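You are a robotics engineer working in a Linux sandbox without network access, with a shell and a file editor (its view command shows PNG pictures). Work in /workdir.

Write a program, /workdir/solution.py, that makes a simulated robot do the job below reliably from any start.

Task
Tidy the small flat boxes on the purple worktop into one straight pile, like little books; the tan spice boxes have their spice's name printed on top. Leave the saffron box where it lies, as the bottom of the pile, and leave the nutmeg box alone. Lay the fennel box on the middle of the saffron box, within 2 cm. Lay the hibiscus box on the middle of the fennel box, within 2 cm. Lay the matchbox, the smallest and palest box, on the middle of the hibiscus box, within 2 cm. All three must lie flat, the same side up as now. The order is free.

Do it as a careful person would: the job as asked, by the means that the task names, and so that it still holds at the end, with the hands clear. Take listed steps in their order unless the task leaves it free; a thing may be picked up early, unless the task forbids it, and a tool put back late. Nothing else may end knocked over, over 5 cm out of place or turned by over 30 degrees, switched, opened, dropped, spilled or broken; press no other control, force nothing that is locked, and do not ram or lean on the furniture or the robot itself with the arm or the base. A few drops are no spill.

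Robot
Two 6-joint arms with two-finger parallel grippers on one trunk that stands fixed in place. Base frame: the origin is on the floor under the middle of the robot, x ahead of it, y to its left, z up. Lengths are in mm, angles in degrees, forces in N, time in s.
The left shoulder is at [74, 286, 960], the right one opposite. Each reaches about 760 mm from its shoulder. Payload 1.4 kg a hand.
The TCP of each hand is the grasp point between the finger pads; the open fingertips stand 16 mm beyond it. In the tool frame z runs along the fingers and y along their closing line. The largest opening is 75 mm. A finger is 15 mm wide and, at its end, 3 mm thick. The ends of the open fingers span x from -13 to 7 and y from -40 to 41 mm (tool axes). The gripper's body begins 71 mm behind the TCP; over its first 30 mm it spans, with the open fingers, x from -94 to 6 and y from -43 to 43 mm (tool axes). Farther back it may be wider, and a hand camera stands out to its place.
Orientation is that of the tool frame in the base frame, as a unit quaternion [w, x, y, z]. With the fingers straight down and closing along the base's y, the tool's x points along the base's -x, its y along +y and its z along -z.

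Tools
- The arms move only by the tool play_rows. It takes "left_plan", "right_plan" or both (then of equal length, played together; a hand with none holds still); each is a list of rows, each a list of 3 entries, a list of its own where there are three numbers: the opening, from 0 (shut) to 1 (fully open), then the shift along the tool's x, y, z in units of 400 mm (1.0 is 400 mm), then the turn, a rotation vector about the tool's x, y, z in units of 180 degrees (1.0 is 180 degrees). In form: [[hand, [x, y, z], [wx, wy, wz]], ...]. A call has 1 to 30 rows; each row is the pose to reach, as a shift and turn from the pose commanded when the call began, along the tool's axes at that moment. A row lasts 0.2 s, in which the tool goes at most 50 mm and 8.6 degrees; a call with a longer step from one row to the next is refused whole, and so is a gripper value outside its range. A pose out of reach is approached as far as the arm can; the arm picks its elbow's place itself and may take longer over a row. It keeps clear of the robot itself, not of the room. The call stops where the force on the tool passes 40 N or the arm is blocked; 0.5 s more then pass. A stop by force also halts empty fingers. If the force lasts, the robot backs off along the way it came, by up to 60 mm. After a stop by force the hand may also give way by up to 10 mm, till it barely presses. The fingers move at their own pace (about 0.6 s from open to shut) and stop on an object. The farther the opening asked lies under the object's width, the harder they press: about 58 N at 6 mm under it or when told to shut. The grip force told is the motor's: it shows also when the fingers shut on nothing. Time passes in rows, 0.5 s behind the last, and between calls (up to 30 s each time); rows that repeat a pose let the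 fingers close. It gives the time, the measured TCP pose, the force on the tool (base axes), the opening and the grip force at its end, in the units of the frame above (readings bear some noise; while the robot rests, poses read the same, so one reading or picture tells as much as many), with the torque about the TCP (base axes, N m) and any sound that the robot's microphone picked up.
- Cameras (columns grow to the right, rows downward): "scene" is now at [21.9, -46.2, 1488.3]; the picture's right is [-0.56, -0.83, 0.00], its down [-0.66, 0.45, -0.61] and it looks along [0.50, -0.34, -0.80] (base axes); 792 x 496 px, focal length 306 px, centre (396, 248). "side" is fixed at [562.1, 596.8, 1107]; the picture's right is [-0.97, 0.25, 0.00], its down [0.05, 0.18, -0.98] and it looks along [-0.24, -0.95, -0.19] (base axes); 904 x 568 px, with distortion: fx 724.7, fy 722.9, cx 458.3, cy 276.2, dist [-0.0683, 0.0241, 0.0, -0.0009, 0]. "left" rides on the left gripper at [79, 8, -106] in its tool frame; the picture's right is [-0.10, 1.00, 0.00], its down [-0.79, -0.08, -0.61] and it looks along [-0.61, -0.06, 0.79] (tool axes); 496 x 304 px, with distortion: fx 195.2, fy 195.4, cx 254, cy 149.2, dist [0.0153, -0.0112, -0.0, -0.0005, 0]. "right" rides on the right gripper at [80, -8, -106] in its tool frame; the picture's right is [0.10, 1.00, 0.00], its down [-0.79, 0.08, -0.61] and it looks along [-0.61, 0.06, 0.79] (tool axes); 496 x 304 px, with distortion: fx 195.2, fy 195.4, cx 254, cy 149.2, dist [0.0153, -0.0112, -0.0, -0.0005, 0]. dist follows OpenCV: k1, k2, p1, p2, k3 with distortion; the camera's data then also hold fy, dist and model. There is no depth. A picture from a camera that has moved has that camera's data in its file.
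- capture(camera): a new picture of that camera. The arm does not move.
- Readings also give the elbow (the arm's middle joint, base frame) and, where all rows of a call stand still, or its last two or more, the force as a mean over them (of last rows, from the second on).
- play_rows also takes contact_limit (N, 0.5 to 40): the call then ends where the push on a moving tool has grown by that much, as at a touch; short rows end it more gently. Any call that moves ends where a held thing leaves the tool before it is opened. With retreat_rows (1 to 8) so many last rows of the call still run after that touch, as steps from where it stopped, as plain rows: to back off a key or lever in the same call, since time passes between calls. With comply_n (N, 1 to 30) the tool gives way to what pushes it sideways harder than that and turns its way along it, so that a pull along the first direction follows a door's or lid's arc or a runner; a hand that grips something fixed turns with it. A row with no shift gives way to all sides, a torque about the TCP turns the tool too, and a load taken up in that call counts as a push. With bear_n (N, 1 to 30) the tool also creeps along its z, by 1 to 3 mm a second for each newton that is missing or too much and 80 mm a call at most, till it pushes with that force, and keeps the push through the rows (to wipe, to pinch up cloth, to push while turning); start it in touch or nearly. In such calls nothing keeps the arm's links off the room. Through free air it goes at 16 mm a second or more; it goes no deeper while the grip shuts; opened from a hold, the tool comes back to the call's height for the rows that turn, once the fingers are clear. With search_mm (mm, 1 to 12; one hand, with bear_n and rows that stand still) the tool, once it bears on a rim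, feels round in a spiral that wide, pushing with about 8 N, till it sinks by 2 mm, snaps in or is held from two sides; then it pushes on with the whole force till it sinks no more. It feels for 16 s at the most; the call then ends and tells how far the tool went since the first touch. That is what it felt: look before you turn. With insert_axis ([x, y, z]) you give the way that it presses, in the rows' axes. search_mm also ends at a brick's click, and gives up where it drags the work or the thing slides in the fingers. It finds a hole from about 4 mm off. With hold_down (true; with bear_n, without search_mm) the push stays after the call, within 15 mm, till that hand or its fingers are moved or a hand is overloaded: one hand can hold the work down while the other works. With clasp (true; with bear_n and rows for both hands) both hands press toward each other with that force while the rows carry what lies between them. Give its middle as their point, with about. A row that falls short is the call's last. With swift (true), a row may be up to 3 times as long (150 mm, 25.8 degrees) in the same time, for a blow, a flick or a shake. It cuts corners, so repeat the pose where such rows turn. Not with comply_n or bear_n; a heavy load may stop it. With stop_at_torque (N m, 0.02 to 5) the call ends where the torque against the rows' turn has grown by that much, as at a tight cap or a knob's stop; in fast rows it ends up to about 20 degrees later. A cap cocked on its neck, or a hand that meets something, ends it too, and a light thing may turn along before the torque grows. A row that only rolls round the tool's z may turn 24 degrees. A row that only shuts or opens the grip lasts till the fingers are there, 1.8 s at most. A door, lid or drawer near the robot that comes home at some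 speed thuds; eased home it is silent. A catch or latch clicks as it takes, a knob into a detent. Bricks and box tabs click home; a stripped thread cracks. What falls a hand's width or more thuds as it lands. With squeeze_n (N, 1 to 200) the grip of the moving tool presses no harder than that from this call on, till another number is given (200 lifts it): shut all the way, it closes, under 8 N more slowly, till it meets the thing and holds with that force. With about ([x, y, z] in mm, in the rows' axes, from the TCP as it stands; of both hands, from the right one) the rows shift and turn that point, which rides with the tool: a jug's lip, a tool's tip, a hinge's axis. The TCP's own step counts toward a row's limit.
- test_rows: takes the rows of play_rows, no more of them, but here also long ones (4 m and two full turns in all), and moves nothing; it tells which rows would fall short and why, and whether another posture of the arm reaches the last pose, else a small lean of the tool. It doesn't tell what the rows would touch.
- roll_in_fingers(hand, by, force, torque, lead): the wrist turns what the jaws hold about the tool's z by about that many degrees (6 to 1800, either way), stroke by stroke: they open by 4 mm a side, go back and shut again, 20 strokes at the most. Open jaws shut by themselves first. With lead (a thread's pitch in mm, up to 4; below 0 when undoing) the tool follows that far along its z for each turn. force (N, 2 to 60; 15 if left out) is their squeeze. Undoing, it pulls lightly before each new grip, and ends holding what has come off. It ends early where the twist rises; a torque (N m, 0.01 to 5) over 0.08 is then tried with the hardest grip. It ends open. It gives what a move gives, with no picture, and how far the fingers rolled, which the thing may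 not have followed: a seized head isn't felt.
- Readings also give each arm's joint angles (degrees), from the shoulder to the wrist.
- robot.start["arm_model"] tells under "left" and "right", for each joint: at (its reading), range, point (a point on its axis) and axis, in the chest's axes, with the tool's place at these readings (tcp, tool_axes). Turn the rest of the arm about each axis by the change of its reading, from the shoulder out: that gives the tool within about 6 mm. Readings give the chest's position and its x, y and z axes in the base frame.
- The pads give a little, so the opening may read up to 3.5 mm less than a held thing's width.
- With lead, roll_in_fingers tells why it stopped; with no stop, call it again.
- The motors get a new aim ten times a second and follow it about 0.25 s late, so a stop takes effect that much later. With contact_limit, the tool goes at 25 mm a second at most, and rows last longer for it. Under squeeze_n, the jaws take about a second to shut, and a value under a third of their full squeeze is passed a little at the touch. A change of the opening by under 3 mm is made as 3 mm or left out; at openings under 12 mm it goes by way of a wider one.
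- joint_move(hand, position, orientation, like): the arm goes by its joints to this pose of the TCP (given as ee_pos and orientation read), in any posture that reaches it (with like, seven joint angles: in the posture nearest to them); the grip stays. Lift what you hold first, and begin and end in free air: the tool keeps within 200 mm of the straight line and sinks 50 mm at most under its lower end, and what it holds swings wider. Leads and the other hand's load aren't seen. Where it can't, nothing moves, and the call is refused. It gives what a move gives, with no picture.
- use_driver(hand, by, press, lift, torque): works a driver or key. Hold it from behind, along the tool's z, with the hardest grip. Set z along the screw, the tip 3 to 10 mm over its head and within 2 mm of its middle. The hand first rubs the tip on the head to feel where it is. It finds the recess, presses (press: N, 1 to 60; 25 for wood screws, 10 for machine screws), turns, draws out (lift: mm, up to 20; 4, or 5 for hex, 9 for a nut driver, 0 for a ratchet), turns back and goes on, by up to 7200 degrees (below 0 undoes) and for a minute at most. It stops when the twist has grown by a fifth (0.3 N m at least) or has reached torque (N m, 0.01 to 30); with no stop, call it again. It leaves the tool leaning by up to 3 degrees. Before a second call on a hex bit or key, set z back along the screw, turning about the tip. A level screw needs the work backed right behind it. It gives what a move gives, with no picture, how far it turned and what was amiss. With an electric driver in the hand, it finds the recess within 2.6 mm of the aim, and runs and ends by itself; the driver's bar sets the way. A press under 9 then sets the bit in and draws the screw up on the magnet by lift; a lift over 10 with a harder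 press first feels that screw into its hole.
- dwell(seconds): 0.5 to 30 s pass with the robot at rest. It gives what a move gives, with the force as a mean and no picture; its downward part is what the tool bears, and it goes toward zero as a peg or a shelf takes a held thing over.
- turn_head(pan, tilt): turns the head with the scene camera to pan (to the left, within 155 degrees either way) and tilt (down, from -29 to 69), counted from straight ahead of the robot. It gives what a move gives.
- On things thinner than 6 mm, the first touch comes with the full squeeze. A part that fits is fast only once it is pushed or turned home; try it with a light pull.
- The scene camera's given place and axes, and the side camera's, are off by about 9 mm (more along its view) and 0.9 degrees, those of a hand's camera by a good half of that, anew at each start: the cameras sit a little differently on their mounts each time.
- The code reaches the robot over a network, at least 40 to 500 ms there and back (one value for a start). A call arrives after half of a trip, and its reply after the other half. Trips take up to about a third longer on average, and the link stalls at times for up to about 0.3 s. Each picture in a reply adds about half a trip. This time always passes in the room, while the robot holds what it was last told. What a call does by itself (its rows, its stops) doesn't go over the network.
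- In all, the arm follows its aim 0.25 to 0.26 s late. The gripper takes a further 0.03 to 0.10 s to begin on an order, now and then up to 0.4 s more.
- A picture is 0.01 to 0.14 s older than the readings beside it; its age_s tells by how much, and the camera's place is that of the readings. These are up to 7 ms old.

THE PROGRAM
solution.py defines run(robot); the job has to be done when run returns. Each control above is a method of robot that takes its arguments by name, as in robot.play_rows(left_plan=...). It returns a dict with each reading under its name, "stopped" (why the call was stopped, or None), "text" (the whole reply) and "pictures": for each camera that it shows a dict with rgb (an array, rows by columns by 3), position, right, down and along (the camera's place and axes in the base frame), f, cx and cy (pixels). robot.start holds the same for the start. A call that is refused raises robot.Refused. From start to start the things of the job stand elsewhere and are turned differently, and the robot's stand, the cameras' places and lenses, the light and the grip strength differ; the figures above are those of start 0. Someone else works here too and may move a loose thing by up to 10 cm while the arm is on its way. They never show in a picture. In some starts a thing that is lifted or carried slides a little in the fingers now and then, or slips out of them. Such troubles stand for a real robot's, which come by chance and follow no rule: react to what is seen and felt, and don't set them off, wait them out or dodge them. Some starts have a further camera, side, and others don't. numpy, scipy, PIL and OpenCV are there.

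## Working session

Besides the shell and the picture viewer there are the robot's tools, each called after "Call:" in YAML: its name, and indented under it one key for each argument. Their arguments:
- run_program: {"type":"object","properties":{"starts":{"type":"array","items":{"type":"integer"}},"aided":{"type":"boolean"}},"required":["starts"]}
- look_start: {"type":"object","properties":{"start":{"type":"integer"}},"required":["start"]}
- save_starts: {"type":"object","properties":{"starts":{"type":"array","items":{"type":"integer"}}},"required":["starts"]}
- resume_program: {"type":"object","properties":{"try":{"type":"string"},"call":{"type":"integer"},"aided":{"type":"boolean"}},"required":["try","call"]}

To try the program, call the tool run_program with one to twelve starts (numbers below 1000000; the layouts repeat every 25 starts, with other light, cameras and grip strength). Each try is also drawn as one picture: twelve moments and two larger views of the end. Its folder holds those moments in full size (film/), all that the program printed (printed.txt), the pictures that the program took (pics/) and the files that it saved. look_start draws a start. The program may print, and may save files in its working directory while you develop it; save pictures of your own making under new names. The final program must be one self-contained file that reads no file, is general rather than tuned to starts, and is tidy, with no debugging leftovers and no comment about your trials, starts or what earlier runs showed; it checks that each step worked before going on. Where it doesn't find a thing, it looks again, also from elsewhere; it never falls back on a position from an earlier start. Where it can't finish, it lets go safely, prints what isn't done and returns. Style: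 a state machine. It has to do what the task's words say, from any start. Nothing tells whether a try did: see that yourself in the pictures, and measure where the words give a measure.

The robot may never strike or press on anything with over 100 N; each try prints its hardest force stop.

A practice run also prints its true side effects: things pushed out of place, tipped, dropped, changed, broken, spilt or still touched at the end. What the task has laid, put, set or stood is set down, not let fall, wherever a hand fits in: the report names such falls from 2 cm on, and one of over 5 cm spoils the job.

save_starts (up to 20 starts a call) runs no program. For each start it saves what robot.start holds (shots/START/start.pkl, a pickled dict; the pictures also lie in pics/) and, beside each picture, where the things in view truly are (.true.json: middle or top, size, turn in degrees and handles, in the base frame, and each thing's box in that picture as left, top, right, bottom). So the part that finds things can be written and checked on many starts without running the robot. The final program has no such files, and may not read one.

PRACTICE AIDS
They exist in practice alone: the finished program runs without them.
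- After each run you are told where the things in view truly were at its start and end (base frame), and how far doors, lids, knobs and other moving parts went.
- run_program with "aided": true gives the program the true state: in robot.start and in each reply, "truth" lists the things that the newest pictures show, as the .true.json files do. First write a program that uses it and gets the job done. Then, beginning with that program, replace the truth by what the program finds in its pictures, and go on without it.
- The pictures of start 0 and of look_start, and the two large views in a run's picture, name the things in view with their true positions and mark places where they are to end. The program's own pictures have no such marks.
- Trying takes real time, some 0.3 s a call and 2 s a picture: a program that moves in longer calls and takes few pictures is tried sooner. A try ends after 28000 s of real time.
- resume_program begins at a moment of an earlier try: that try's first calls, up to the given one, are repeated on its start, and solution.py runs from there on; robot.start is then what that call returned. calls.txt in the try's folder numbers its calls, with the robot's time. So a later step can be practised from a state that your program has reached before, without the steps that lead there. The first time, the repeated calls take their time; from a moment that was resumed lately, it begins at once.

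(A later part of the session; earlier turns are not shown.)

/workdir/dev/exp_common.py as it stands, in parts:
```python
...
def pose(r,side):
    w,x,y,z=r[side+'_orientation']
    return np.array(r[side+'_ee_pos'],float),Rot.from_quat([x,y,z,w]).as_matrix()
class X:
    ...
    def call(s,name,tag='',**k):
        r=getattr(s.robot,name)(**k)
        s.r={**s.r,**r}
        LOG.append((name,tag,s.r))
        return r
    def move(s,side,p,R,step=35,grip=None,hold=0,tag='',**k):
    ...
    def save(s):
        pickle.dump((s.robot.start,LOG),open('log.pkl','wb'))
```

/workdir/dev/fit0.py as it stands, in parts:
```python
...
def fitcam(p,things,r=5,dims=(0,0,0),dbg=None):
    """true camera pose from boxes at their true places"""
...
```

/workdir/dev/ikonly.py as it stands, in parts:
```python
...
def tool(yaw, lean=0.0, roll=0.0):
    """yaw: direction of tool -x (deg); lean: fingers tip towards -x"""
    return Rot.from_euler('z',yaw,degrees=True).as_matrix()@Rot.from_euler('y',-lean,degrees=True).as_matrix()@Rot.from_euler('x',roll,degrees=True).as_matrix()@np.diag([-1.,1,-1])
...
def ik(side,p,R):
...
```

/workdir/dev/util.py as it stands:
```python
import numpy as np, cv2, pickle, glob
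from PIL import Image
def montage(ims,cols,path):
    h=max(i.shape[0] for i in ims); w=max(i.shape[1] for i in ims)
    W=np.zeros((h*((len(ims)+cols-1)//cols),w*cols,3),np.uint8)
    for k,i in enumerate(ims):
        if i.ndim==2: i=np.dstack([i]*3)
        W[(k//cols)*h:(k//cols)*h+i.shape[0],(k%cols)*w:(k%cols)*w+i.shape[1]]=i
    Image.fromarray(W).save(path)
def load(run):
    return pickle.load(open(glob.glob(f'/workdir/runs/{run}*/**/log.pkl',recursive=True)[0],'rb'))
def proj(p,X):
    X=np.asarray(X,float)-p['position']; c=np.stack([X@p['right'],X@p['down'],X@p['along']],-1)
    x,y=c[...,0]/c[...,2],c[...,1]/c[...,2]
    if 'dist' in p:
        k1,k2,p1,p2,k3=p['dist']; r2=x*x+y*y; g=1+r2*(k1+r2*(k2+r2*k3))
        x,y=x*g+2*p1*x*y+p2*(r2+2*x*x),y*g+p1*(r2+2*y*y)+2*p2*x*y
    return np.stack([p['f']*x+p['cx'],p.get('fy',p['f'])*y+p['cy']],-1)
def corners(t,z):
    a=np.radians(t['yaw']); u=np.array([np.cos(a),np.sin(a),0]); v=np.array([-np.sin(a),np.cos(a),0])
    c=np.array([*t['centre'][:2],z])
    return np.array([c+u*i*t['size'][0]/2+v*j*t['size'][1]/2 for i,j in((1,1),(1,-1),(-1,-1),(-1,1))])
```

```bash
cd /workdir/dev; cat > collect.py <<'EOF'
def T(yaw,lean,roll=0): return Rot.from_euler('ZXY',[yaw,roll,-lean],degrees=True).as_matrix()@np.diag([-1.,1,-1])
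def ok(side,p,R):
    q,sl=ik(side,np.array(p,float),R)
    return q is not None and sl>6 and abs(q[3])<85 and abs(q[5])<105 and abs(q[4]-90)<60
def polar(side,p,R):
    b=np.array([60,300 if side=='left' else -300]); d=p[:2]-b; az=np.degrees(np.arctan2(d[1],d[0]))
    e=Rot.from_matrix(R@np.diag([-1.,1,-1])).as_euler('ZXY',degrees=True)
    return np.array([np.hypot(*d),az,p[2],(e[0]-az+180)%360-180,-e[2],e[1]]),b
def sweep(x,side,p,R,tag):
    p0,R0=pose(x.r,side); a,b=polar(side,p0,R0); c,_=polar(side,np.array(p,float),R)
    n=int(max(2,np.linalg.norm(p-p0)/30,(abs(c[3]+c[1]-a[3]-a[1])+abs(c[4]-a[4])+abs(c[5]-a[5]))/7.5)+1)
    if n>30:
        s=(a+c)/2; sweep(x,side,np.r_[b+s[0]*np.array([np.cos(np.radians(s[1])),np.sin(np.radians(s[1]))]),s[2]+30],T(s[3]+s[1],s[4],s[5]),tag); return sweep(x,side,p,R,tag)
    rows=[]
    for i in range(1,n+1):
        s=a+(c-a)*i/n; q=np.r_[b+s[0]*np.array([np.cos(np.radians(s[1])),np.sin(np.radians(s[1]))]),s[2]+12*np.sin(np.pi*i/n)]
        rows.append([1.0,list(R0.T@(q-p0)/400),list(Rot.from_matrix(R0.T@T(s[3]+s[1],s[4],s[5])).as_rotvec()/np.pi)])
    r=x.call('play_rows',tag,**{side+'_plan':rows})
    if r['stopped']: print('STOP',r['stopped'])
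def run(robot):
    x=X(robot); rng=np.random.default_rng(int(abs(robot.start['left_ee_pos'][1])*10))
    park={'left':([250,430,1000],T(30,0)),'right':([250,-430,1000],T(-30,0))}
    for s in park:
        x.call('capture',camera=s); sweep(x,s,np.array(park[s][0],float),park[s][1],'park')
    x.call('turn_head',pan=0,tilt=52); r=x.call('capture',camera='scene')
    things=[t for t in r['truth'] if 'size' in t]
    jobs={'left':[],'right':[]}
    for t in things:
        c=np.array([*t['centre'][:2],841.]); cand=[]
        for k in range(4000):
            side=('left','right')[k%2]; R=T(rng.uniform(-130,130),rng.uniform(-25,25),rng.uniform(-10,10))
            p=c+[rng.uniform(-90,50),rng.uniform(-70,70),rng.uniform(45,70)]
            if not ok(side,p,R): continue
            v=R.T@(c-p)-[79,0,-106]; z=v@[-.61,0,.79]; u=v[1]/z*195; w=v@[-.79,0,-.61]/z*195
            if abs(u)>60 or not -90<w<-35: continue
            d=np.linalg.norm(v); cz=-(R@v)[2]/d
            cand.append((d/cz*rng.uniform(.8,1.2),side,p,R))
        cand.sort(key=lambda a:a[0])
        for _,side,p,R in cand[:5]: jobs[side].append((p,R,t['name']))
    for side in jobs:
        for p,R,n in jobs[side]:
            sweep(x,side,p,R,n); x.call('capture',n,camera=side)
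        sweep(x,side,np.array(park[side][0],float),park[side][1],'park')
    print({s:len(j) for s,j in jobs.items()})
    x.save()
EOF
cat ikonly.py exp_common.py collect.py > ../solution.py
```

```text
(no output)
```

Call:
run_program:
  starts: [2,3,4,11]
  aided: true

```text
start 2: the program crashed; ended at 1069 s after 1032 calls; force stops 83, the hardest at 40 N; side effects: saffron sachet was pushed out of place; saffron sachet is still touched; picture: runs/004_start2/film.png
truly, at the start (base frame, mm): fennel box middle [359.0, 89.0, 833.0], turned -90.0 degrees; saffron box middle [537.0, 122.0, 833.0], turned -35.0 degrees; hibiscus box middle [424.0, 402.0, 833.0], turned -90.0 degrees; matchbox middle [439.0, 260.0, 832.0], turned 158.0 degrees; nutmeg box middle [590.0, 222.0, 833.0], turned -90.0 degrees
truly, at the end (base frame, mm): fennel box middle [359.0, 89.0, 833.0], turned -90.0 degrees; saffron box middle [584.0, 146.0, 833.0], turned -32.0 degrees; hibiscus box middle [424.0, 402.0, 833.0], turned -90.0 degrees; matchbox middle [439.0, 260.0, 832.0], turned 158.0 degrees; nutmeg box middle [601.0, 230.0, 833.0], turned -87.0 degrees; cooker gas valve middle [831.0, 227.0, 1047.0], turned to 0.0 degrees (shut 0.0, open 90.0)
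truly, parts that move: oven knob turns from 0 (shut) to 210 (open) degrees: 0 at the start, 0 to 0 on the way, 0 at the end; cooker gas valve turns from 0 (shut) to 90 (open) degrees: 0 at the start, 0 to 0 on the way, 0 at the end
                                                 ~~~~~^^^^^^^^^^^^^^^^
  File "solution.py", line 66, in sweep
    s=(a+c)/2; sweep(x,side,np.r_[b+s[0]*np.array([np.cos(np.radians(s[1])),np.sin(np.radians(s[1]))]),s[2]+30],T(s[3]+s[1],s[4],s[5]),tag); return sweep(x,side,p,R,tag)
                                                                                                                                                    ~~~~~^^^^^^^^^^^^^^^^
  File "solution.py", line 66, in sweep
    s=(a+c)/2; sweep(x,side,np.r_[b+s[0]*np.array([np.cos(np.radians(s[1])),np.sin(np.radians(s[1]))]),s[2]+30],T(s[3]+s[1],s[4],s[5]),tag); return sweep(x,side,p,R,tag)
                                                                                                                                                    ~~~~~^^^^^^^^^^^^^^^^
  [Previous line repeated 983 more times]
  File "solution.py", line 71, in sweep
    r=x.call('play_rows',tag,**{side+'_plan':rows})
  File "solution.py", line 37, in call
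    r=getattr(s.robot,name)(**k)
    ~~~~~~~~~^^^^^^^^^^^^^^^^^^^^^^^^^^^^^^^^^^^^^^^^^^^^^^^^^^^^^^^^^^^^^^^^^^^^^^^^^^^^^^^^^^^^
    for chunk in iterable:
                 ^^^^^^^^
    yield from _iterencode_dict(o, _current_indent_level)
    yield from chunks
    yield from chunks
    yield from chunks
    yield from chunks
    yield buf + _floatstr(value)
                ~~~~~~~~~^^^^^^^
RecursionError: maximum recursion depth exceeded

start 3: the program ran to its end; ended at 85 s after 48 calls; force stops 0; side effects: none; picture: runs/004_start3/film.png
truly, at the start (base frame, mm): fennel box middle [417.0, -196.0, 833.0], turned -90.0 degrees; saffron box middle [515.0, -132.0, 833.0], turned -153.0 degrees; hibiscus box middle [427.0, 89.0, 833.0], turned -90.0 degrees; matchbox middle [411.0, -27.0, 832.0], turned 65.0 degrees; nutmeg box middle [590.0, 22.0, 833.0], turned -90.0 degrees
truly, at the end (base frame, mm): fennel box middle [417.0, -196.0, 833.0], turned -90.0 degrees; saffron box middle [515.0, -132.0, 833.0], turned -153.0 degrees; hibiscus box middle [427.0, 89.0, 833.0], turned -90.0 degrees; matchbox middle [411.0, -27.0, 832.0], turned 65.0 degrees; oven knob middle [272.0, 768.0, 734.0], turned to 0.0 degrees (shut 0.0, open 210.0)
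truly, parts that move: oven knob turns from 0 (shut) to 210 (open) degrees: 0 at the start, 0 to 0 on the way, 0 at the end; cooker gas valve turns from 0 (shut) to 90 (open) degrees: 0 at the start, 0 to 0 on the way, 0 at the end
{'left': 6, 'right': 14}

start 4: the program ran to its end; ended at 72 s after 49 calls; force stops 0; side effects: none; picture: runs/004_start4/film.png
truly, at the start (base frame, mm): fennel box middle [439.0, -231.0, 833.0], turned -90.0 degrees; saffron box middle [480.0, -94.0, 833.0], turned -69.0 degrees; hibiscus box middle [489.0, 11.0, 833.0], turned -90.0 degrees; matchbox middle [406.0, 6.0, 832.0], turned 0.0 degrees; nutmeg box middle [640.0, -88.0, 833.0], turned -90.0 degrees
truly, at the end (base frame, mm): fennel box middle [439.0, -231.0, 833.0], turned -90.0 degrees; saffron box middle [480.0, -94.0, 833.0], turned -69.0 degrees; hibiscus box middle [489.0, 11.0, 833.0], turned -90.0 degrees; matchbox middle [406.0, 6.0, 832.0], turned 0.0 degrees; oven knob middle [322.0, 718.0, 734.0], turned to 0.0 degrees (shut 0.0, open 210.0)
truly, parts that move: oven knob turns from 0 (shut) to 210 (open) degrees: 0 at the start, 0 to 0 on the way, 0 at the end; cooker gas valve turns from 0 (shut) to 90 (open) degrees: 0 at the start, 0 to 0 on the way, 0 at the end
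{'left': 6, 'right': 14}

start 11: the program ran to its end; ended at 75 s after 49 calls; force stops 0; side effects: none; picture: runs/004_start11/film.png
truly, at the start (base frame, mm): fennel box middle [498.0, -128.0, 833.0], turned -90.0 degrees; saffron box middle [492.0, 50.0, 833.0], turned -16.0 degrees; hibiscus box middle [561.0, 183.0, 833.0], turned -90.0 degrees; matchbox middle [382.0, 100.0, 832.0], turned -75.0 degrees; nutmeg box middle [640.0, 75.0, 833.0], turned -90.0 degrees
truly, at the end (base frame, mm): fennel box middle [498.0, -128.0, 833.0], turned -90.0 degrees; saffron box middle [492.0, 50.0, 833.0], turned -16.0 degrees; hibiscus box middle [561.0, 183.0, 833.0], turned -90.0 degrees; matchbox middle [382.0, 100.0, 832.0], turned -75.0 degrees; oven knob middle [321.0, 668.0, 734.0], turned to 0.0 degrees (shut 0.0, open 210.0); front right burner knob middle [321.0, 755.0, 734.0], turned to 0.0 degrees (shut 0.0, open 160.0)
truly, parts that move: oven knob turns from 0 (shut) to 210 (open) degrees: 0 at the start, 0 to 0 on the way, 0 at the end; front right burner knob turns from 0 (shut) to 160 (open) degrees: 0 at the start, 0 to 0 on the way, 0 at the end; cooker gas valve turns from 0 (shut) to 90 (open) degrees: 0 at the start, 0 to 0 on the way, 0 at the end
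{'left': 15, 'right': 5}
```

```bash
cd /workdir; head -c 1500 runs/004_start2/printed.txt; head -24 runs/004_start2/calls.txt | tr '\n' ';'
```

```text
STOP stopped in row 2 (left hand): the force on the tool passed its limit at 40 N (the readings are from after the stop); the commanded pose is now the measured one
STOP stopped in row 2 (left hand): the force on the tool passed its limit at 40 N (the readings are from after the stop); the commanded pose is now the measured one
STOP stopped in row 2 (left hand): the force on the tool passed its limit at 40 N (the readings are from after the stop); the commanded pose is now the measured one
STOP stopped in row 2 (left hand): the force on the tool passed its limit at 40 N (the readings are from after the stop); the commanded pose is now the measured one
STOP stopped in row 1 (left hand): the force on the tool passed its limit at 40 N (the readings are from after the stop); the commanded pose is now the measured one
STOP stopped in row 2 (left hand): the force on the tool passed its limit at 40 N (the readings are from after the stop); the commanded pose is now the measured one
STOP stopped in row 2 (left hand): the force on the tool passed its limit at 40 N (the readings are from after the stop); the commanded pose is now the measured one
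STOP stopped in row 2 (left hand): the force on the tool passed its limit at 40 N (the readings are from after the stop); the commanded pose is now the measured one
STOP stopped in row 2 (left hand): the force on the tool passed its limit at 40 N (the readings are from after the stop); the commanded pose is now the measured one
STOP stopped in1 0.2 s capture;2 2.3 s play_rows;3 2.6 s capture;4 5.1 s play_rows;5 6.8 s turn_head;6 7.1 s capture;7 13.0 s play_rows;8 13.3 s capture;9 18.9 s play_rows;10 19.2 s capture;11 22.1 s play_rows;12 22.3 s capture;13 24.4 s play_rows;14 24.6 s capture;15 28.5 s play_rows;16 28.8 s capture;17 31.3 s play_rows;18 32.7 s play_rows;19 33.0 s capture;20 34.4 s play_rows;21 34.6 s capture;22 35.9 s play_rows;23 36.1 s capture;24 38.8 s play_rows;
```

View /workdir/runs/004_start2/film.png

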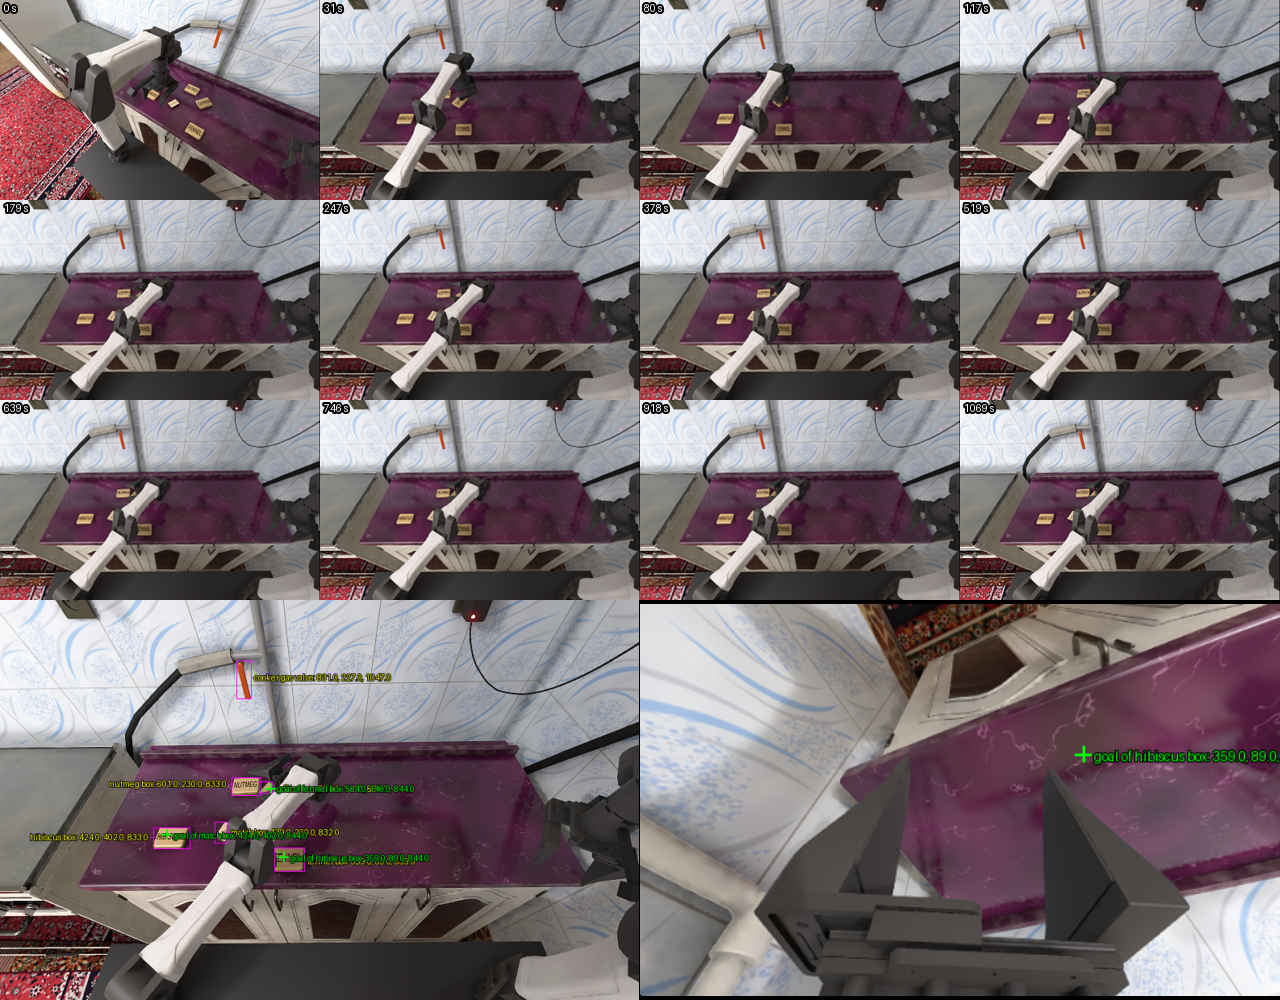

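```bash
cd /workdir/dev; sed -n 24,60p ../runs/004_start2/calls.txt | tr '\n' ';'; echo; cat > /tmp/r.py <<'EOF'
import json,glob,sys
sys.path.insert(0,'/workdir/dev')
exec(open('/workdir/runs/004_start2/solution.py').read())
d=pickle.load(open('/workdir/shots/2/start.pkl','rb'))
def ax(p): return np.array([p['right'],p['down'],p['along']]).T
p0,R0=pose(d,'left'); C=R0.T@ax(d['pictures']['left']); c0=R0.T@(d['pictures']['left']['position']-p0)
rng=np.random.default_rng(int(abs(d['left_ee_pos'][1])*10))
things=json.load(open('/workdir/shots/2/pics/000_scene.true.json'))['things']
print([t['name'] for t in things])
J=[]
for t in things:
        c=np.array([*t['centre'][:2],841.]); cand=[]
        for k in range(4000):
            side=('left','right')[k%2]; R=T(rng.uniform(-130,130),rng.uniform(-25,25),rng.uniform(-10,10))
            p=c+[rng.uniform(-90,50),rng.uniform(-70,70),rng.uniform(45,70)]
            if not ok(side,p,R): continue
            v=R.T@(c-p)-[79,0,-106]; z=v@[-.61,0,.79]; u=v[1]/z*195; w=v@[-.79,0,-.61]/z*195
            if abs(u)>60 or not -90<w<-35: continue
            dd=np.linalg.norm(v); cz=-(R@v)[2]/dd
            cand.append((dd/cz*rng.uniform(.8,1.2),side,p,R))
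        cand.sort(key=lambda a:a[0])
        J+=[a for a in cand[:5] if a[1]=='left']
for f,j in zip(sorted(glob.glob('/workdir/runs/004_start2/pics/*_left.json'))[2:],J):
    p=json.load(open(f)); R=ax(p)@C.T; t=np.array(p['position'])-R@c0
    print(f[-13:-10],t,polar('left',t,R)[0][3:],ik('left',t,R),'| want',j[2],polar('left',j[2],j[3])[0][3:],ik('left',j[2],j[3]))
EOF
python3 /tmp/r.py
```

```text
24 38.8 s play_rows;25 39.1 s capture;26 42.0 s play_rows;27 42.3 s capture;28 44.3 s play_rows;29 44.6 s capture;30 46.3 s play_rows;31 46.5 s capture;32 48.6 s play_rows;33 48.9 s capture;34 50.6 s play_rows;35 50.9 s capture;36 55.7 s play_rows;37 56.0 s capture;38 57.9 s play_rows;39 58.2 s capture;40 59.7 s play_rows;41 59.9 s capture;42 62.0 s play_rows;43 62.2 s capture;44 68.5 s play_rows;45 68.9 s capture;46 71.2 s play_rows;47 71.4 s capture;48 72.7 s play_rows;49 74.5 s play_rows;50 75.9 s play_rows;51 76.9 s play_rows;52 78.1 s play_rows;53 79.2 s play_rows;54 80.4 s play_rows;55 81.6 s play_rows;56 83.0 s play_rows;57 84.2 s play_rows;58 85.3 s play_rows;59 86.5 s play_rows;60 87.7 s play_rows;
['fennel box', 'saffron box', 'hibiscus box', 'matchbox', 'nutmeg box']
010 [366.9  56.  897.6] [-53.5 -13.6   6.3] (array([ 48.5,  40.7,  71.9,  73.2, 103.9, -42. ]), 64.89285485178385) | want [367.7  56.8 897.1] [-54.  -14.4   6.8] (array([ 48.7,  40.9,  71.9,  73.2, 104.8, -42. ]), 64.9600444203063)
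013 [354.6 133.8 889.5] [82.   4.4 -4. ] (array([ 23.8,  14.9, 108.1,  52. ,  93.3,  76.4]), 165.19708007716264) | want [353.2 134.9 894. ] [82.9  4.2 -4.9] (array([ 23.6,  13.4, 109. ,  51.9,  93. ,  77.2]), 168.07004937688174)
015 [375.7  82.8 892.1] [31.7 -3.9 -9.3] (array([27.5, 35.1, 79.9, 64.7, 79.9, 24.4]), 83.50309868128033) | want [375.   80.2 888. ] [31.3 -5.2 -9.3] (array([27.8, 36.8, 78.4, 65.8, 79.4, 23.6]), 79.82676917794294)
018 [409.4  84.3 895.5] [-6.1 -0.1 -6.8] (array([29.8, 44.9, 61.7, 74.5, 83.3, -8. ]), 44.40654427805691) | want [408.9  85.  895. ] [-6.1 -0.1 -6.3] (array([30. , 44.6, 62.3, 74.1, 83.8, -7.9]), 45.60866257653578)
020 [524.1 106.6 891.3] [-98.1  10.6   4.8] (array([ 23.9,  53. ,  46.9,  76.6,  78.9, -97. ]), 21.481200018754578) | want [523.6 108.1 889.5] [-97.9  11.5   4.5] (array([ 23.4,  53.3,  46.7,  77. ,  78.1, -97. ]), 21.12413142993188)
024 [584.6  95.1 899.2] [-49.5  14.7  15.7] (array([ 24.7,  63.5,  27.4,  67.8,  89.9, -48.2]), 3.658787923239288) | want [532.9 156.5 889.6] [107.7 -11.5   5.6] (array([ 7.8, 58.4, 41.2, 84.2, 77.8, 98.8]), 14.74761573656059)
026 [567.6 101.8 882.6] [-46.2  11.6  11.7] (array([ 24.7,  64.9,  27.4,  71.2,  90.6, -44. ]), 3.6481343908636745) | want [511.5 139.1 892.6] [95.5  7.9 -8.2] (array([17.3, 40.8, 68.6, 62.8, 98.4, 93.2]), 58.03194404327894)
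028 [564.7 104.1 873.8] [-42.8  10.8  11.1] (array([ 24.7,  66. ,  27.2,  71.4,  91.6, -40.6]), 3.533342852622809) | want [500.4 170.  899.1] [ 98.6 -22.7  -3.3] (array([ 3.2, 42.3, 71.9, 64.4, 67.1, 85. ]), 64.99764771619152)
031 [485.6  92.9 898.4] [-79.4  -5.4   2.9] (array([ 33.1,  51.4,  50.3,  77.2,  96. , -72.1]), 25.97921615014627) | want [486.7  92.7 902.5] [-79.6  -5.2   4.1] (array([ 33.1,  50. ,  52. ,  75.7,  96.2, -72.3]), 28.471429289295543)
033 [410.9 356.8 889.4] [-91.9   6.4  -6. ] (array([ -5.2,  26.3,  92.3,  67.2,  83.4, -88. ]), 116.38822416908448) | want [405.3 358.  889.1] [-91.5   5.5  -7.1] (array([ -5.2,  26.2,  92.6,  67.9,  84.1, -87.2]), 117.4926186252298)
036 [462.3 376.2 892. ] [-80.4  -9.8   1.4] (array([ -1. ,  36.9,  78. ,  67. ,  99.8, -70.4]), 78.93182314389651) | want [462.  374.9 886. ] [-80.1 -10.6   0.6] (array([ -0.7,  38.2,  77.4,  67.4, 100.1, -69.9]), 77.64997410670708)
038 [390.8 363.  883.4] [-92.3 -17.   -8.7] (array([  3.7,  28.8,  96.1,  67.2, 104.8, -77.6]), 127.6766128782163) | want [392.  363.9 888.7] [-93.4 -16.9  -7.4] (array([  3.7,  27.2,  97.1,  66.3, 105.1, -78.5]), 130.5393676978723)
040 [424.3 386.7 888.5] [-113.2   -8.4    9.5] (array([  -4.2,   13.6,  113.5,   41.7,   95.9, -103.9]), 183.3262737000357) | want [422.  385.9 887.4] [-112.4   -7.7    9.3] (array([  -4.4,   13.5,  113.6,   42.1,   95.3, -103.3]), 183.69006794362593)
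043 [434.7 361.2 895.6] [-106.3   -3.    -6.3] (array([ -1. ,  29.1,  88.1,  68.7,  93.9, -98. ]), 104.77949462108711) | want [434.8 358.9 892.2] [-105.7   -2.7   -7.2] (array([ -0.8,  30.2,  87.3,  69.3,  93.6, -97.5]), 102.51324806312368)
046 [454.  305.1 881. ] [38.8 -1.6 -2.3] (array([-5.5, 37.9, 77. , 65.2, 87.2, 34. ]), 76.66795040646252) | want [453.6 309.2 887.4] [38.6 -0.2 -2.7] (array([-5.9, 36. , 78.3, 64.3, 87.6, 34. ]), 79.6809733985458)
048 [473.9 277.9 890.1] [70.3  2.2 -0.4] (array([-1.7, 36.5, 76.5, 65.8, 91.8, 65.5]), 75.43339291232786) | want [474.1 275.2 888.1] [70.5  1.9  0. ] (array([-1.4, 37.1, 75.9, 66.2, 91.7, 65.7]), 74.07345348235111)
050 [474.1 278.2 896.4] [53.9  3.3 -2.1] (array([-1.2, 36.3, 75.2, 64.8, 91.2, 49.7]), 72.32865949319711) | want [472.7 276.1 894.1] [53.6  2.6 -2. ] (array([-1. , 36.7, 75.2, 64.9, 90.7, 49.3]), 72.48735220910692)
053 [425.2 296.3 880.9] [ 75.4 -11.4  -2.4] (array([-10.7,  29.6,  92.9,  60.4,  78.7,  63.7]), 118.15700316736633) | want [427.4 298.4 886.1] [ 76.2 -11.3  -3.3] (array([-11.1,  28.6,  93. ,  60.2,  78.4,  64.3]), 118.51579039055207)
056 [414.  258.5 890.5] [-104.9   -7.7   -9.1] (array([ 17.6,  27.2,  93.7,  67.7,  98.3, -94. ]), 120.62152254454253) | want [412.8 258.8 890.4] [-106.    -8.    -9.3] (array([ 17.8,  26.7,  94.5,  67.4,  98.8, -94.9]), 122.8420245387681)
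058 [577.8 177.1 914. ] [-104.9  -12.9    7.7] (array([ 21.7,  54.2,  44.3,  72.4, 102. , -96.7]), 18.207740116634966) | want [579.4 177.9 909.8] [-104.8  -13.     7.3] (array([ 21.6,  55.4,  42.8,  73. , 102. , -96.6]), 16.497102762974123)
```

```bash
cd /workdir/dev; cat > templ.py <<'EOF'
from fit0 import *
import json
np.set_printoptions(precision=1,suppress=True,linewidth=200)
views={}
allerr=[]
for run in ('004_start3','004_start4','004_start11','003_start0'):
    st,L=load(run)
    TT={}
    for n,tag,r in L:
        for t in r.get('truth',[]):
            if 'size' in t: TT[t['name']]=t
    for n,tag,r in L:
        if n!='capture' or not tag: continue
        side,p=list(r['pictures'].items())[0]
        if tag not in TT: continue
        q,x,e,k=fitcam(p,list(TT.values()),6.4)
        tcp=np.array(r[side+'_ee_pos']); rr=Rot.from_rotvec(x[:3],degrees=True)
        w,a,b,c=r[side+'_orientation']; R=Rot.from_quat([a,b,c,w]).as_matrix()
        dt=rr.apply(tcp-p['position'])+q['position']-tcp
        az=np.arctan2(tcp[1]-(300 if side=='left' else -300),tcp[0]-60); Z=Rot.from_euler('z',-az)
        if run!='004_start11' : print(run[4:],side[0],tag[:3],np.array(r[side+'_joint angles'])[[0,1,3,4,5,6]].round(),'rot',Z.apply(x[:3]),'dTCP',Z.apply(dt),round(e,2),k)
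        q2,x2,e2,k2=fitcam(q,[TT[tag]],6.4)
        if e2<0.3: views.setdefault(tag,[]).append((q2,TT[tag]))
pickle.dump(views,open('views.pkl','wb'))
ims=[]
for n,V in views.items():
    X,Y=np.meshgrid(np.arange(-44,44.1,.25),-np.arange(-32,32.1,.25))
    row=[]
    for q,t in V:
        R=Rot.from_euler('z',t['yaw'],degrees=True).as_matrix()
        P=np.dstack([X,Y,X*0+t['size'][2]/2])@R.T+t['centre']; uv=proj(q,P).astype(np.float32)
        row.append(cv2.remap(q['rgb'],uv[...,0],uv[...,1],cv2.INTER_CUBIC))
    print(n,len(row))
    ims+=row[:3]+[np.median(row,0).astype(np.uint8)]
montage(ims,4,'/tmp/a.png')
EOF
python3 templ.py
```

```text
start3 l hib [20. 42. 68. 64. 86. 61.] rot [-2.7  0.6 -2.8] dTCP [ 1.1  6.1 -6.9] 0.1 178
start3 l hib [27. 48. 54. 71. 90. 19.] rot [-2.8  1.5 -2.7] dTCP [ 2.8  4.3 -7.8] 0.15 422
start3 l hib [ 40.  26.  97.  50.  92. -86.] rot [-2.5  2.3 -2.8] dTCP [ -4.2  -1.7 -14. ] 0.1 170
start3 l hib [27. 43. 64. 64. 87. 40.] rot [-2.7  1.1 -3.2] dTCP [ 2.2  3.2 -7.8] 0.14 389
start3 l mat [36. 50. 51. 78. 99. 77.] rot [-3.3  1.8 -2.5] dTCP [-1.9  9.6 -8.2] 0.16 267
start3 l mat [ 44.  57.  44.  68. 102.  12.] rot [-2.6  2.8 -2.9] dTCP [  1.3   6.9 -12.2] 0.18 287
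start3 r fen [ 6. 42. 69. 71. 77. 29.] rot [ 0.6 -0.6 -1.5] dTCP [ 9.4  0.1 -6.8] 0.17 270
start3 r fen [12. 54. 48. 88. 84.  9.] rot [ 0.6 -0.9 -1.7] dTCP [ 8.3  2.9 -8.9] 0.17 310
start3 r fen [ 24.  23.  98.  55.  82. -72.] rot [ 0.6 -0.2 -1.2] dTCP [-6.1  7.2 -6.4] 0.21 344
start3 r fen [ 24.  33.  82.  61.  91. -42.] rot [ 0.9 -0.5 -1. ] dTCP [-1.2  9.  -8.2] 0.15 204
start3 r fen [ 20.  18. 106.  45.  73. -82.] rot [ 0.7 -0.  -0.9] dTCP [-6.3  8.6 -5.3] 0.21 350
start3 r saf [ 9. 52. 51. 72. 83. 71.] rot [ 0.7 -0.4 -1.1] dTCP [ 8.5 -5.3 -7.8] 0.16 170
start3 r saf [10. 63. 28. 87. 82. 55.] rot [ 0.8 -0.5 -1.5] dTCP [10.  -5.6 -7.2] 0.15 173
start3 r saf [ 13.  48.  55.  78.  94. 101.] rot [ 0.4 -0.8 -1.4] dTCP [  4.8 -12.2  -7.5] 0.15 151
start3 r saf [ 19.  57.  40.  76. 103.  44.] rot [ 1.2 -0.6 -1.2] dTCP [10.  -4.2 -7. ] 0.13 114
start3 r saf [16. 63. 25. 88. 97. 51.] rot [ 1.  -0.7 -1.1] dTCP [10.5 -2.7 -6.8] 0.15 157
start3 r hib [39. 57. 43. 72. 95. 74.] rot [ 0.2 -0.5 -1.2] dTCP [ 7.1 -8.2 -7.7] 0.17 271
start3 r mat [25. 41. 69. 68. 84. 83.] rot [ 0.2 -0.5 -1.2] dTCP [ 6.2 -6.9 -7.9] 0.15 313
start3 r mat [25. 41. 68. 64. 84. 62.] rot [ 0.3 -0.6 -1.3] dTCP [ 8.5 -5.3 -6.3] 0.15 336
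start3 r mat [ 45.  38.  76.  58.  92. -56.] rot [ 0.1  0.1 -1.4] dTCP [-4.2  7.2 -9.8] 0.13 203
start4 l hib [26. 49. 52. 68. 92. 91.] rot [-0.9  2.6 -2.7] dTCP [-2.7  1.1  1.4] 0.12 201
start4 l hib [18. 52. 55. 76. 72. 96.] rot [-1.7  1.3 -2.4] dTCP [0.5 2.2 4.1] 0.11 212
start4 l hib [21. 60. 36. 84. 77. 84.] rot [-1.   1.2 -2.2] dTCP [-0.2  4.1  4.4] 0.12 270
start4 l hib [25. 50. 57. 80. 88. 98.] rot [-1.7  2.2 -2. ] dTCP [0.7 3.3 4. ] 0.1 154
start4 l mat [27. 53. 50. 80. 75. 71.] rot [-0.9  1.4 -2.1] dTCP [-0.9  4.9  5.3] 0.11 382
start4 l mat [29. 59. 35. 85. 82. 50.] rot [-0.7  1.8 -2.2] dTCP [-2.3  4.1  4.1] 0.13 348
start4 r fen [ 26.  31.  87.  57. 101. -64.] rot [-1.4 -1.4  1.8] dTCP [ 0.5 -1.2  3.5] 0.22 343
start4 r fen [ 15.  52.  51.  88.  99. -14.] rot [-1.2 -1.3  2.5] dTCP [-0.8  1.5  1.2] 0.21 288
start4 r fen [ 20.  24.  96.  58.  84. -80.] rot [-1.6 -1.9  2.1] dTCP [ 1.8 -0.8  1.3] 0.21 273
start4 r fen [ 20.  44.  62.  82.  85. -67.] rot [-1.1 -2.1  2.4] dTCP [ 1.9  0.2 -0.4] 0.23 346
start4 r fen [ -7.  24. 102.  60.  73. 101.] rot [-0.2  0.5  2.5] dTCP [0.8 5.  0.1] 0.16 94
start4 r saf [14. 47. 59. 69. 86. 97.] rot [-1.7 -0.9  2. ] dTCP [-1.   6.9  0.7] 0.22 233
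start4 r saf [ 22.  50.  54.  66. 101.  29.] rot [-1.9 -0.4  1.6] dTCP [-3.4  2.9 -0.1] 0.2 257
start4 r saf [17. 40. 72. 66. 84. 90.] rot [-2.  -0.8  2.3] dTCP [-1.2  8.  -0.8] 0.19 255
start4 r saf [ 24.  54.  45.  66.  82. -28.] rot [-2.5 -1.   1.6] dTCP [-1.9 -0.  -0. ] 0.22 291
start4 r saf [24. 42. 66. 51. 97.  8.] rot [-2.4 -0.6  1.6] dTCP [-3.7  3.   0.2] 0.17 271
start4 r hib [24. 65. 17. 87. 96. 37.] rot [-2.3 -0.6  2. ] dTCP [-2.   6.1  0.2] 0.18 276
start4 r mat [25. 62. 27. 86. 96. 48.] rot [-1.9 -0.5  1.9] dTCP [-2.9  4.3 -0.8] 0.17 373
start4 r mat [25. 62. 27. 88. 96. 52.] rot [-2.  -0.5  1.9] dTCP [-2.9  4.5 -0.7] 0.17 363
start4 r mat [34. 54. 48. 74. 88. 54.] rot [-2.3 -0.4  2.2] dTCP [-1.9  6.  -2.5] 0.13 334
hibiscus box 15
matchbox 12
fennel box 15
saffron box 15
numpy/_core/fromnumeric.py:3860: RuntimeWarning: Mean of empty slice.
  return _methods._mean(a, axis=axis, dtype=dtype,
numpy/_core/_methods.py:144: RuntimeWarning: invalid value encountered in scalar divide
  ret = ret.dtype.type(ret / rcount)
```

View /tmp/a.png

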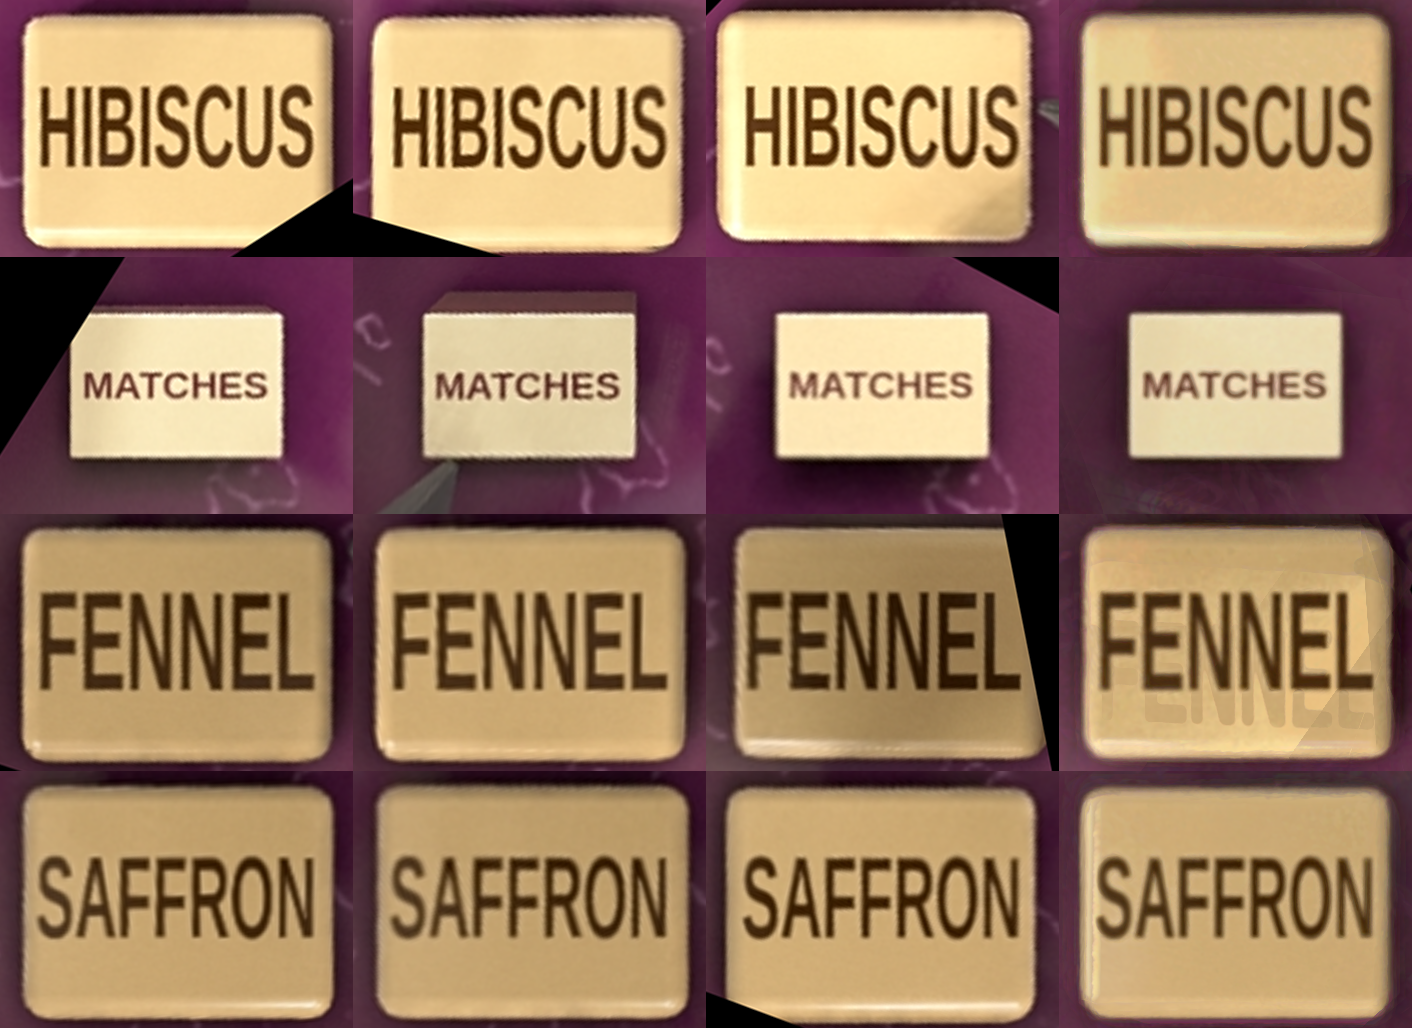

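```bash
cd /workdir/dev; cat > fing.py <<'EOF'
from util import *
def notfinger(rgb):
    r,g,b=cv2.split(rgb.astype(np.float32))
    return np.abs(r-g)+np.maximum(0,g-110)
ims=[]
for run,side in (('004_start3','left'),('004_start3','right'),('004_start4','right'),('004_start11','left')):
    st,L=load(run)
    P=[r['pictures'][side] for n,t,r in L if n=='capture' and side in r['pictures']]
    m=np.mean([notfinger(p['rgb']) for p in P],0); a=np.mean([p['rgb'] for p in P],0)
    for im in (np.clip(m*3,0,255),np.clip(a*1.5,0,255)):
        ims.append(cv2.resize(im.astype(np.uint8)[100:200,140:370],None,fx=3.2,fy=3.2,interpolation=cv2.INTER_CUBIC))
montage(ims,2,'/tmp/a.png')
EOF
python3 fing.py; python3 -c "
from PIL import Image
Image.open('/workdir/shots/0/pics/000_side.png').crop((400,90,780,300)).resize((1140,630),Image.BICUBIC).point(lambda v:min(255,v*1.8)).save('/tmp/b.png')"
```

```text
(no output)
```

View /tmp/a.png

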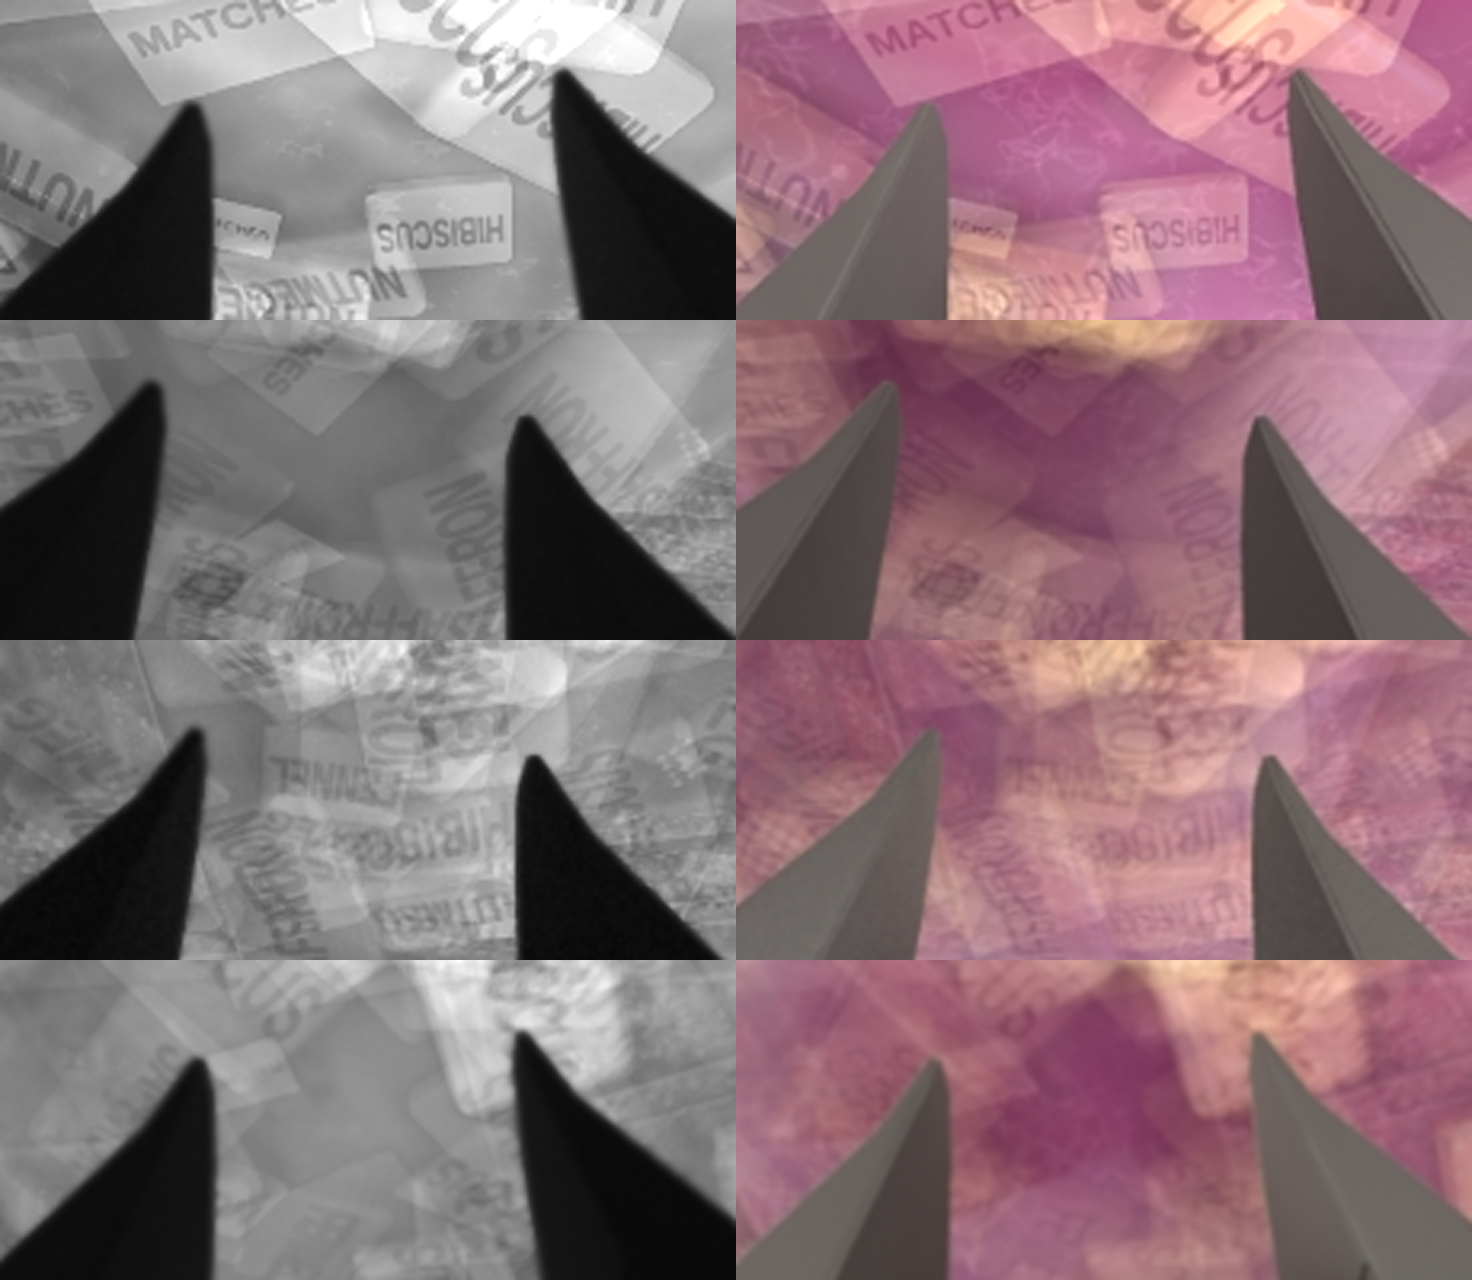

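View /tmp/b.png

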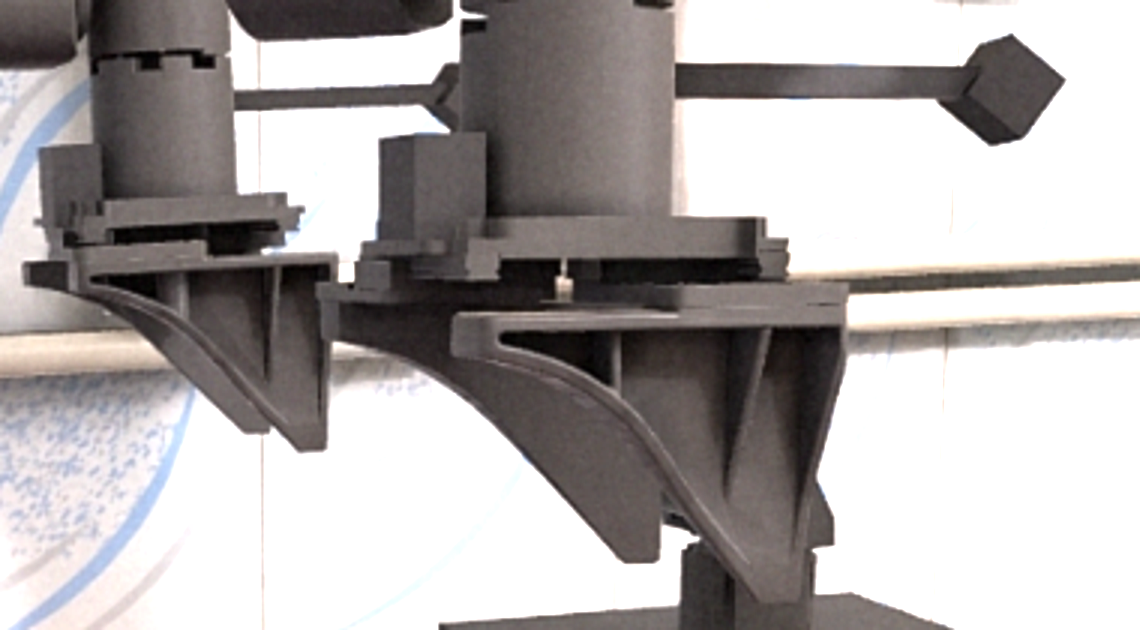

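```bash
cd /workdir/dev; sed '/^def run/,$d' collect.py > sw.py; cat ikonly.py exp_common.py sw.py - > ../solution.py <<'EOF'
def run(robot):
    x=X(robot); s='right'
    sweep(x,s,np.array([450.,-450,900]),T(-15,0),'a')
    for g in (1,.6,.3,1):
        x.move(s,[450,-450,900],T(-15,0),grip=g,hold=4,tag='g'); x.call('capture','grip',camera=s)
    print('reach')
    for xx in (520,560,572,577,580,584,590,600,560,520):
        p=np.array([xx,-420.,880]); R=T(-12,25); q,sl=ik(s,p,R)
        r=x.move(s,p,R,tag='r'); print('   slack',round(sl,1),q,r['right_joint angles'],r['text'].split('clock')[0])
    print('vertical')
    sweep(x,s,np.array([470.,-450,880]),T(70,0),'a')
    for xx in (500,520,530,540,550,500):
        p=np.array([xx,-450.,865]); R=T(70,0); q,sl=ik(s,p,R)
        r=x.move(s,p,R,tag='r'); print('   slack',round(sl,1),q,r['right_joint angles'],r['text'].split('clock')[0])
    print('touch')
    sweep(x,s,np.array([520.,-450,880]),T(-15,20),'a')
    for lim in (4,8,15):
        x.move(s,[520,-450,870],T(-15,20),tag='u')
        x.move(s,[520,-450,825],T(-15,20),tag='d%d'%lim,step=5,contact_limit=lim); x.call('capture','touch',camera=s)
    x.move(s,[520,-450,860],T(-15,20),tag='u')
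    for k in range(14):
        p0,R0=pose(x.r,s); r=x.call('play_rows',right_plan=[[1,list(R0.T@[0,0,-3]/400),[0,0,0]]]); print(r['right_ee_pos'],r['right_contact_force'],r['right_wrist_torque'],r['stopped'])
        if r['stopped']: break
    x.move(s,[520,-450,880],T(-15,20),tag='u')
    x.save()
EOF
sed -i 's/^    print(.reach.)/    print("reach")/' ../solution.py; python3 -c "
from ikonly import *
for xx in (520,560,600,610,615,620,630): print(xx,ik('right',np.array([xx,-420.,880]),tool(-12,25)))"; sed -i 's/(520,560,572,577,580,584,590,600,560,520)/(520,560,575,580,584,587,590,596,560,520)/' ../solution.py
```

```text
520 (array([-14.79986871,  34.39688557,  83.4623464 ,  37.16697114,
        88.81711121,  -2.53790349]), 92.53791935691453)
560 (array([-13.58971927,  43.77331347,  67.79006728,  43.44506648,
        89.32822641,  -1.44084098]), 56.29567358834606)
600 (array([-12.55956229,  56.22377551,  45.35346702,  53.42380404,
        89.76352185,  -0.50713854]), 19.485290697924256)
610 (array([-12.32560119,  60.84638856,  36.59303956,  57.56092623,
        89.8623956 ,  -0.29509546]), 10.20819566397114)
615 (array([-12.21180995,  63.94299707,  30.59785389,  60.45929899,
        89.91048541,  -0.19196516]), 5.559570247191402)
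620 (array([-12.10006951,  69.01916312,  20.54678704,  65.43408331,
        89.95770881,  -0.09069379]), 0.9044650266927192)
630 (None, -8.424504585622344)
```

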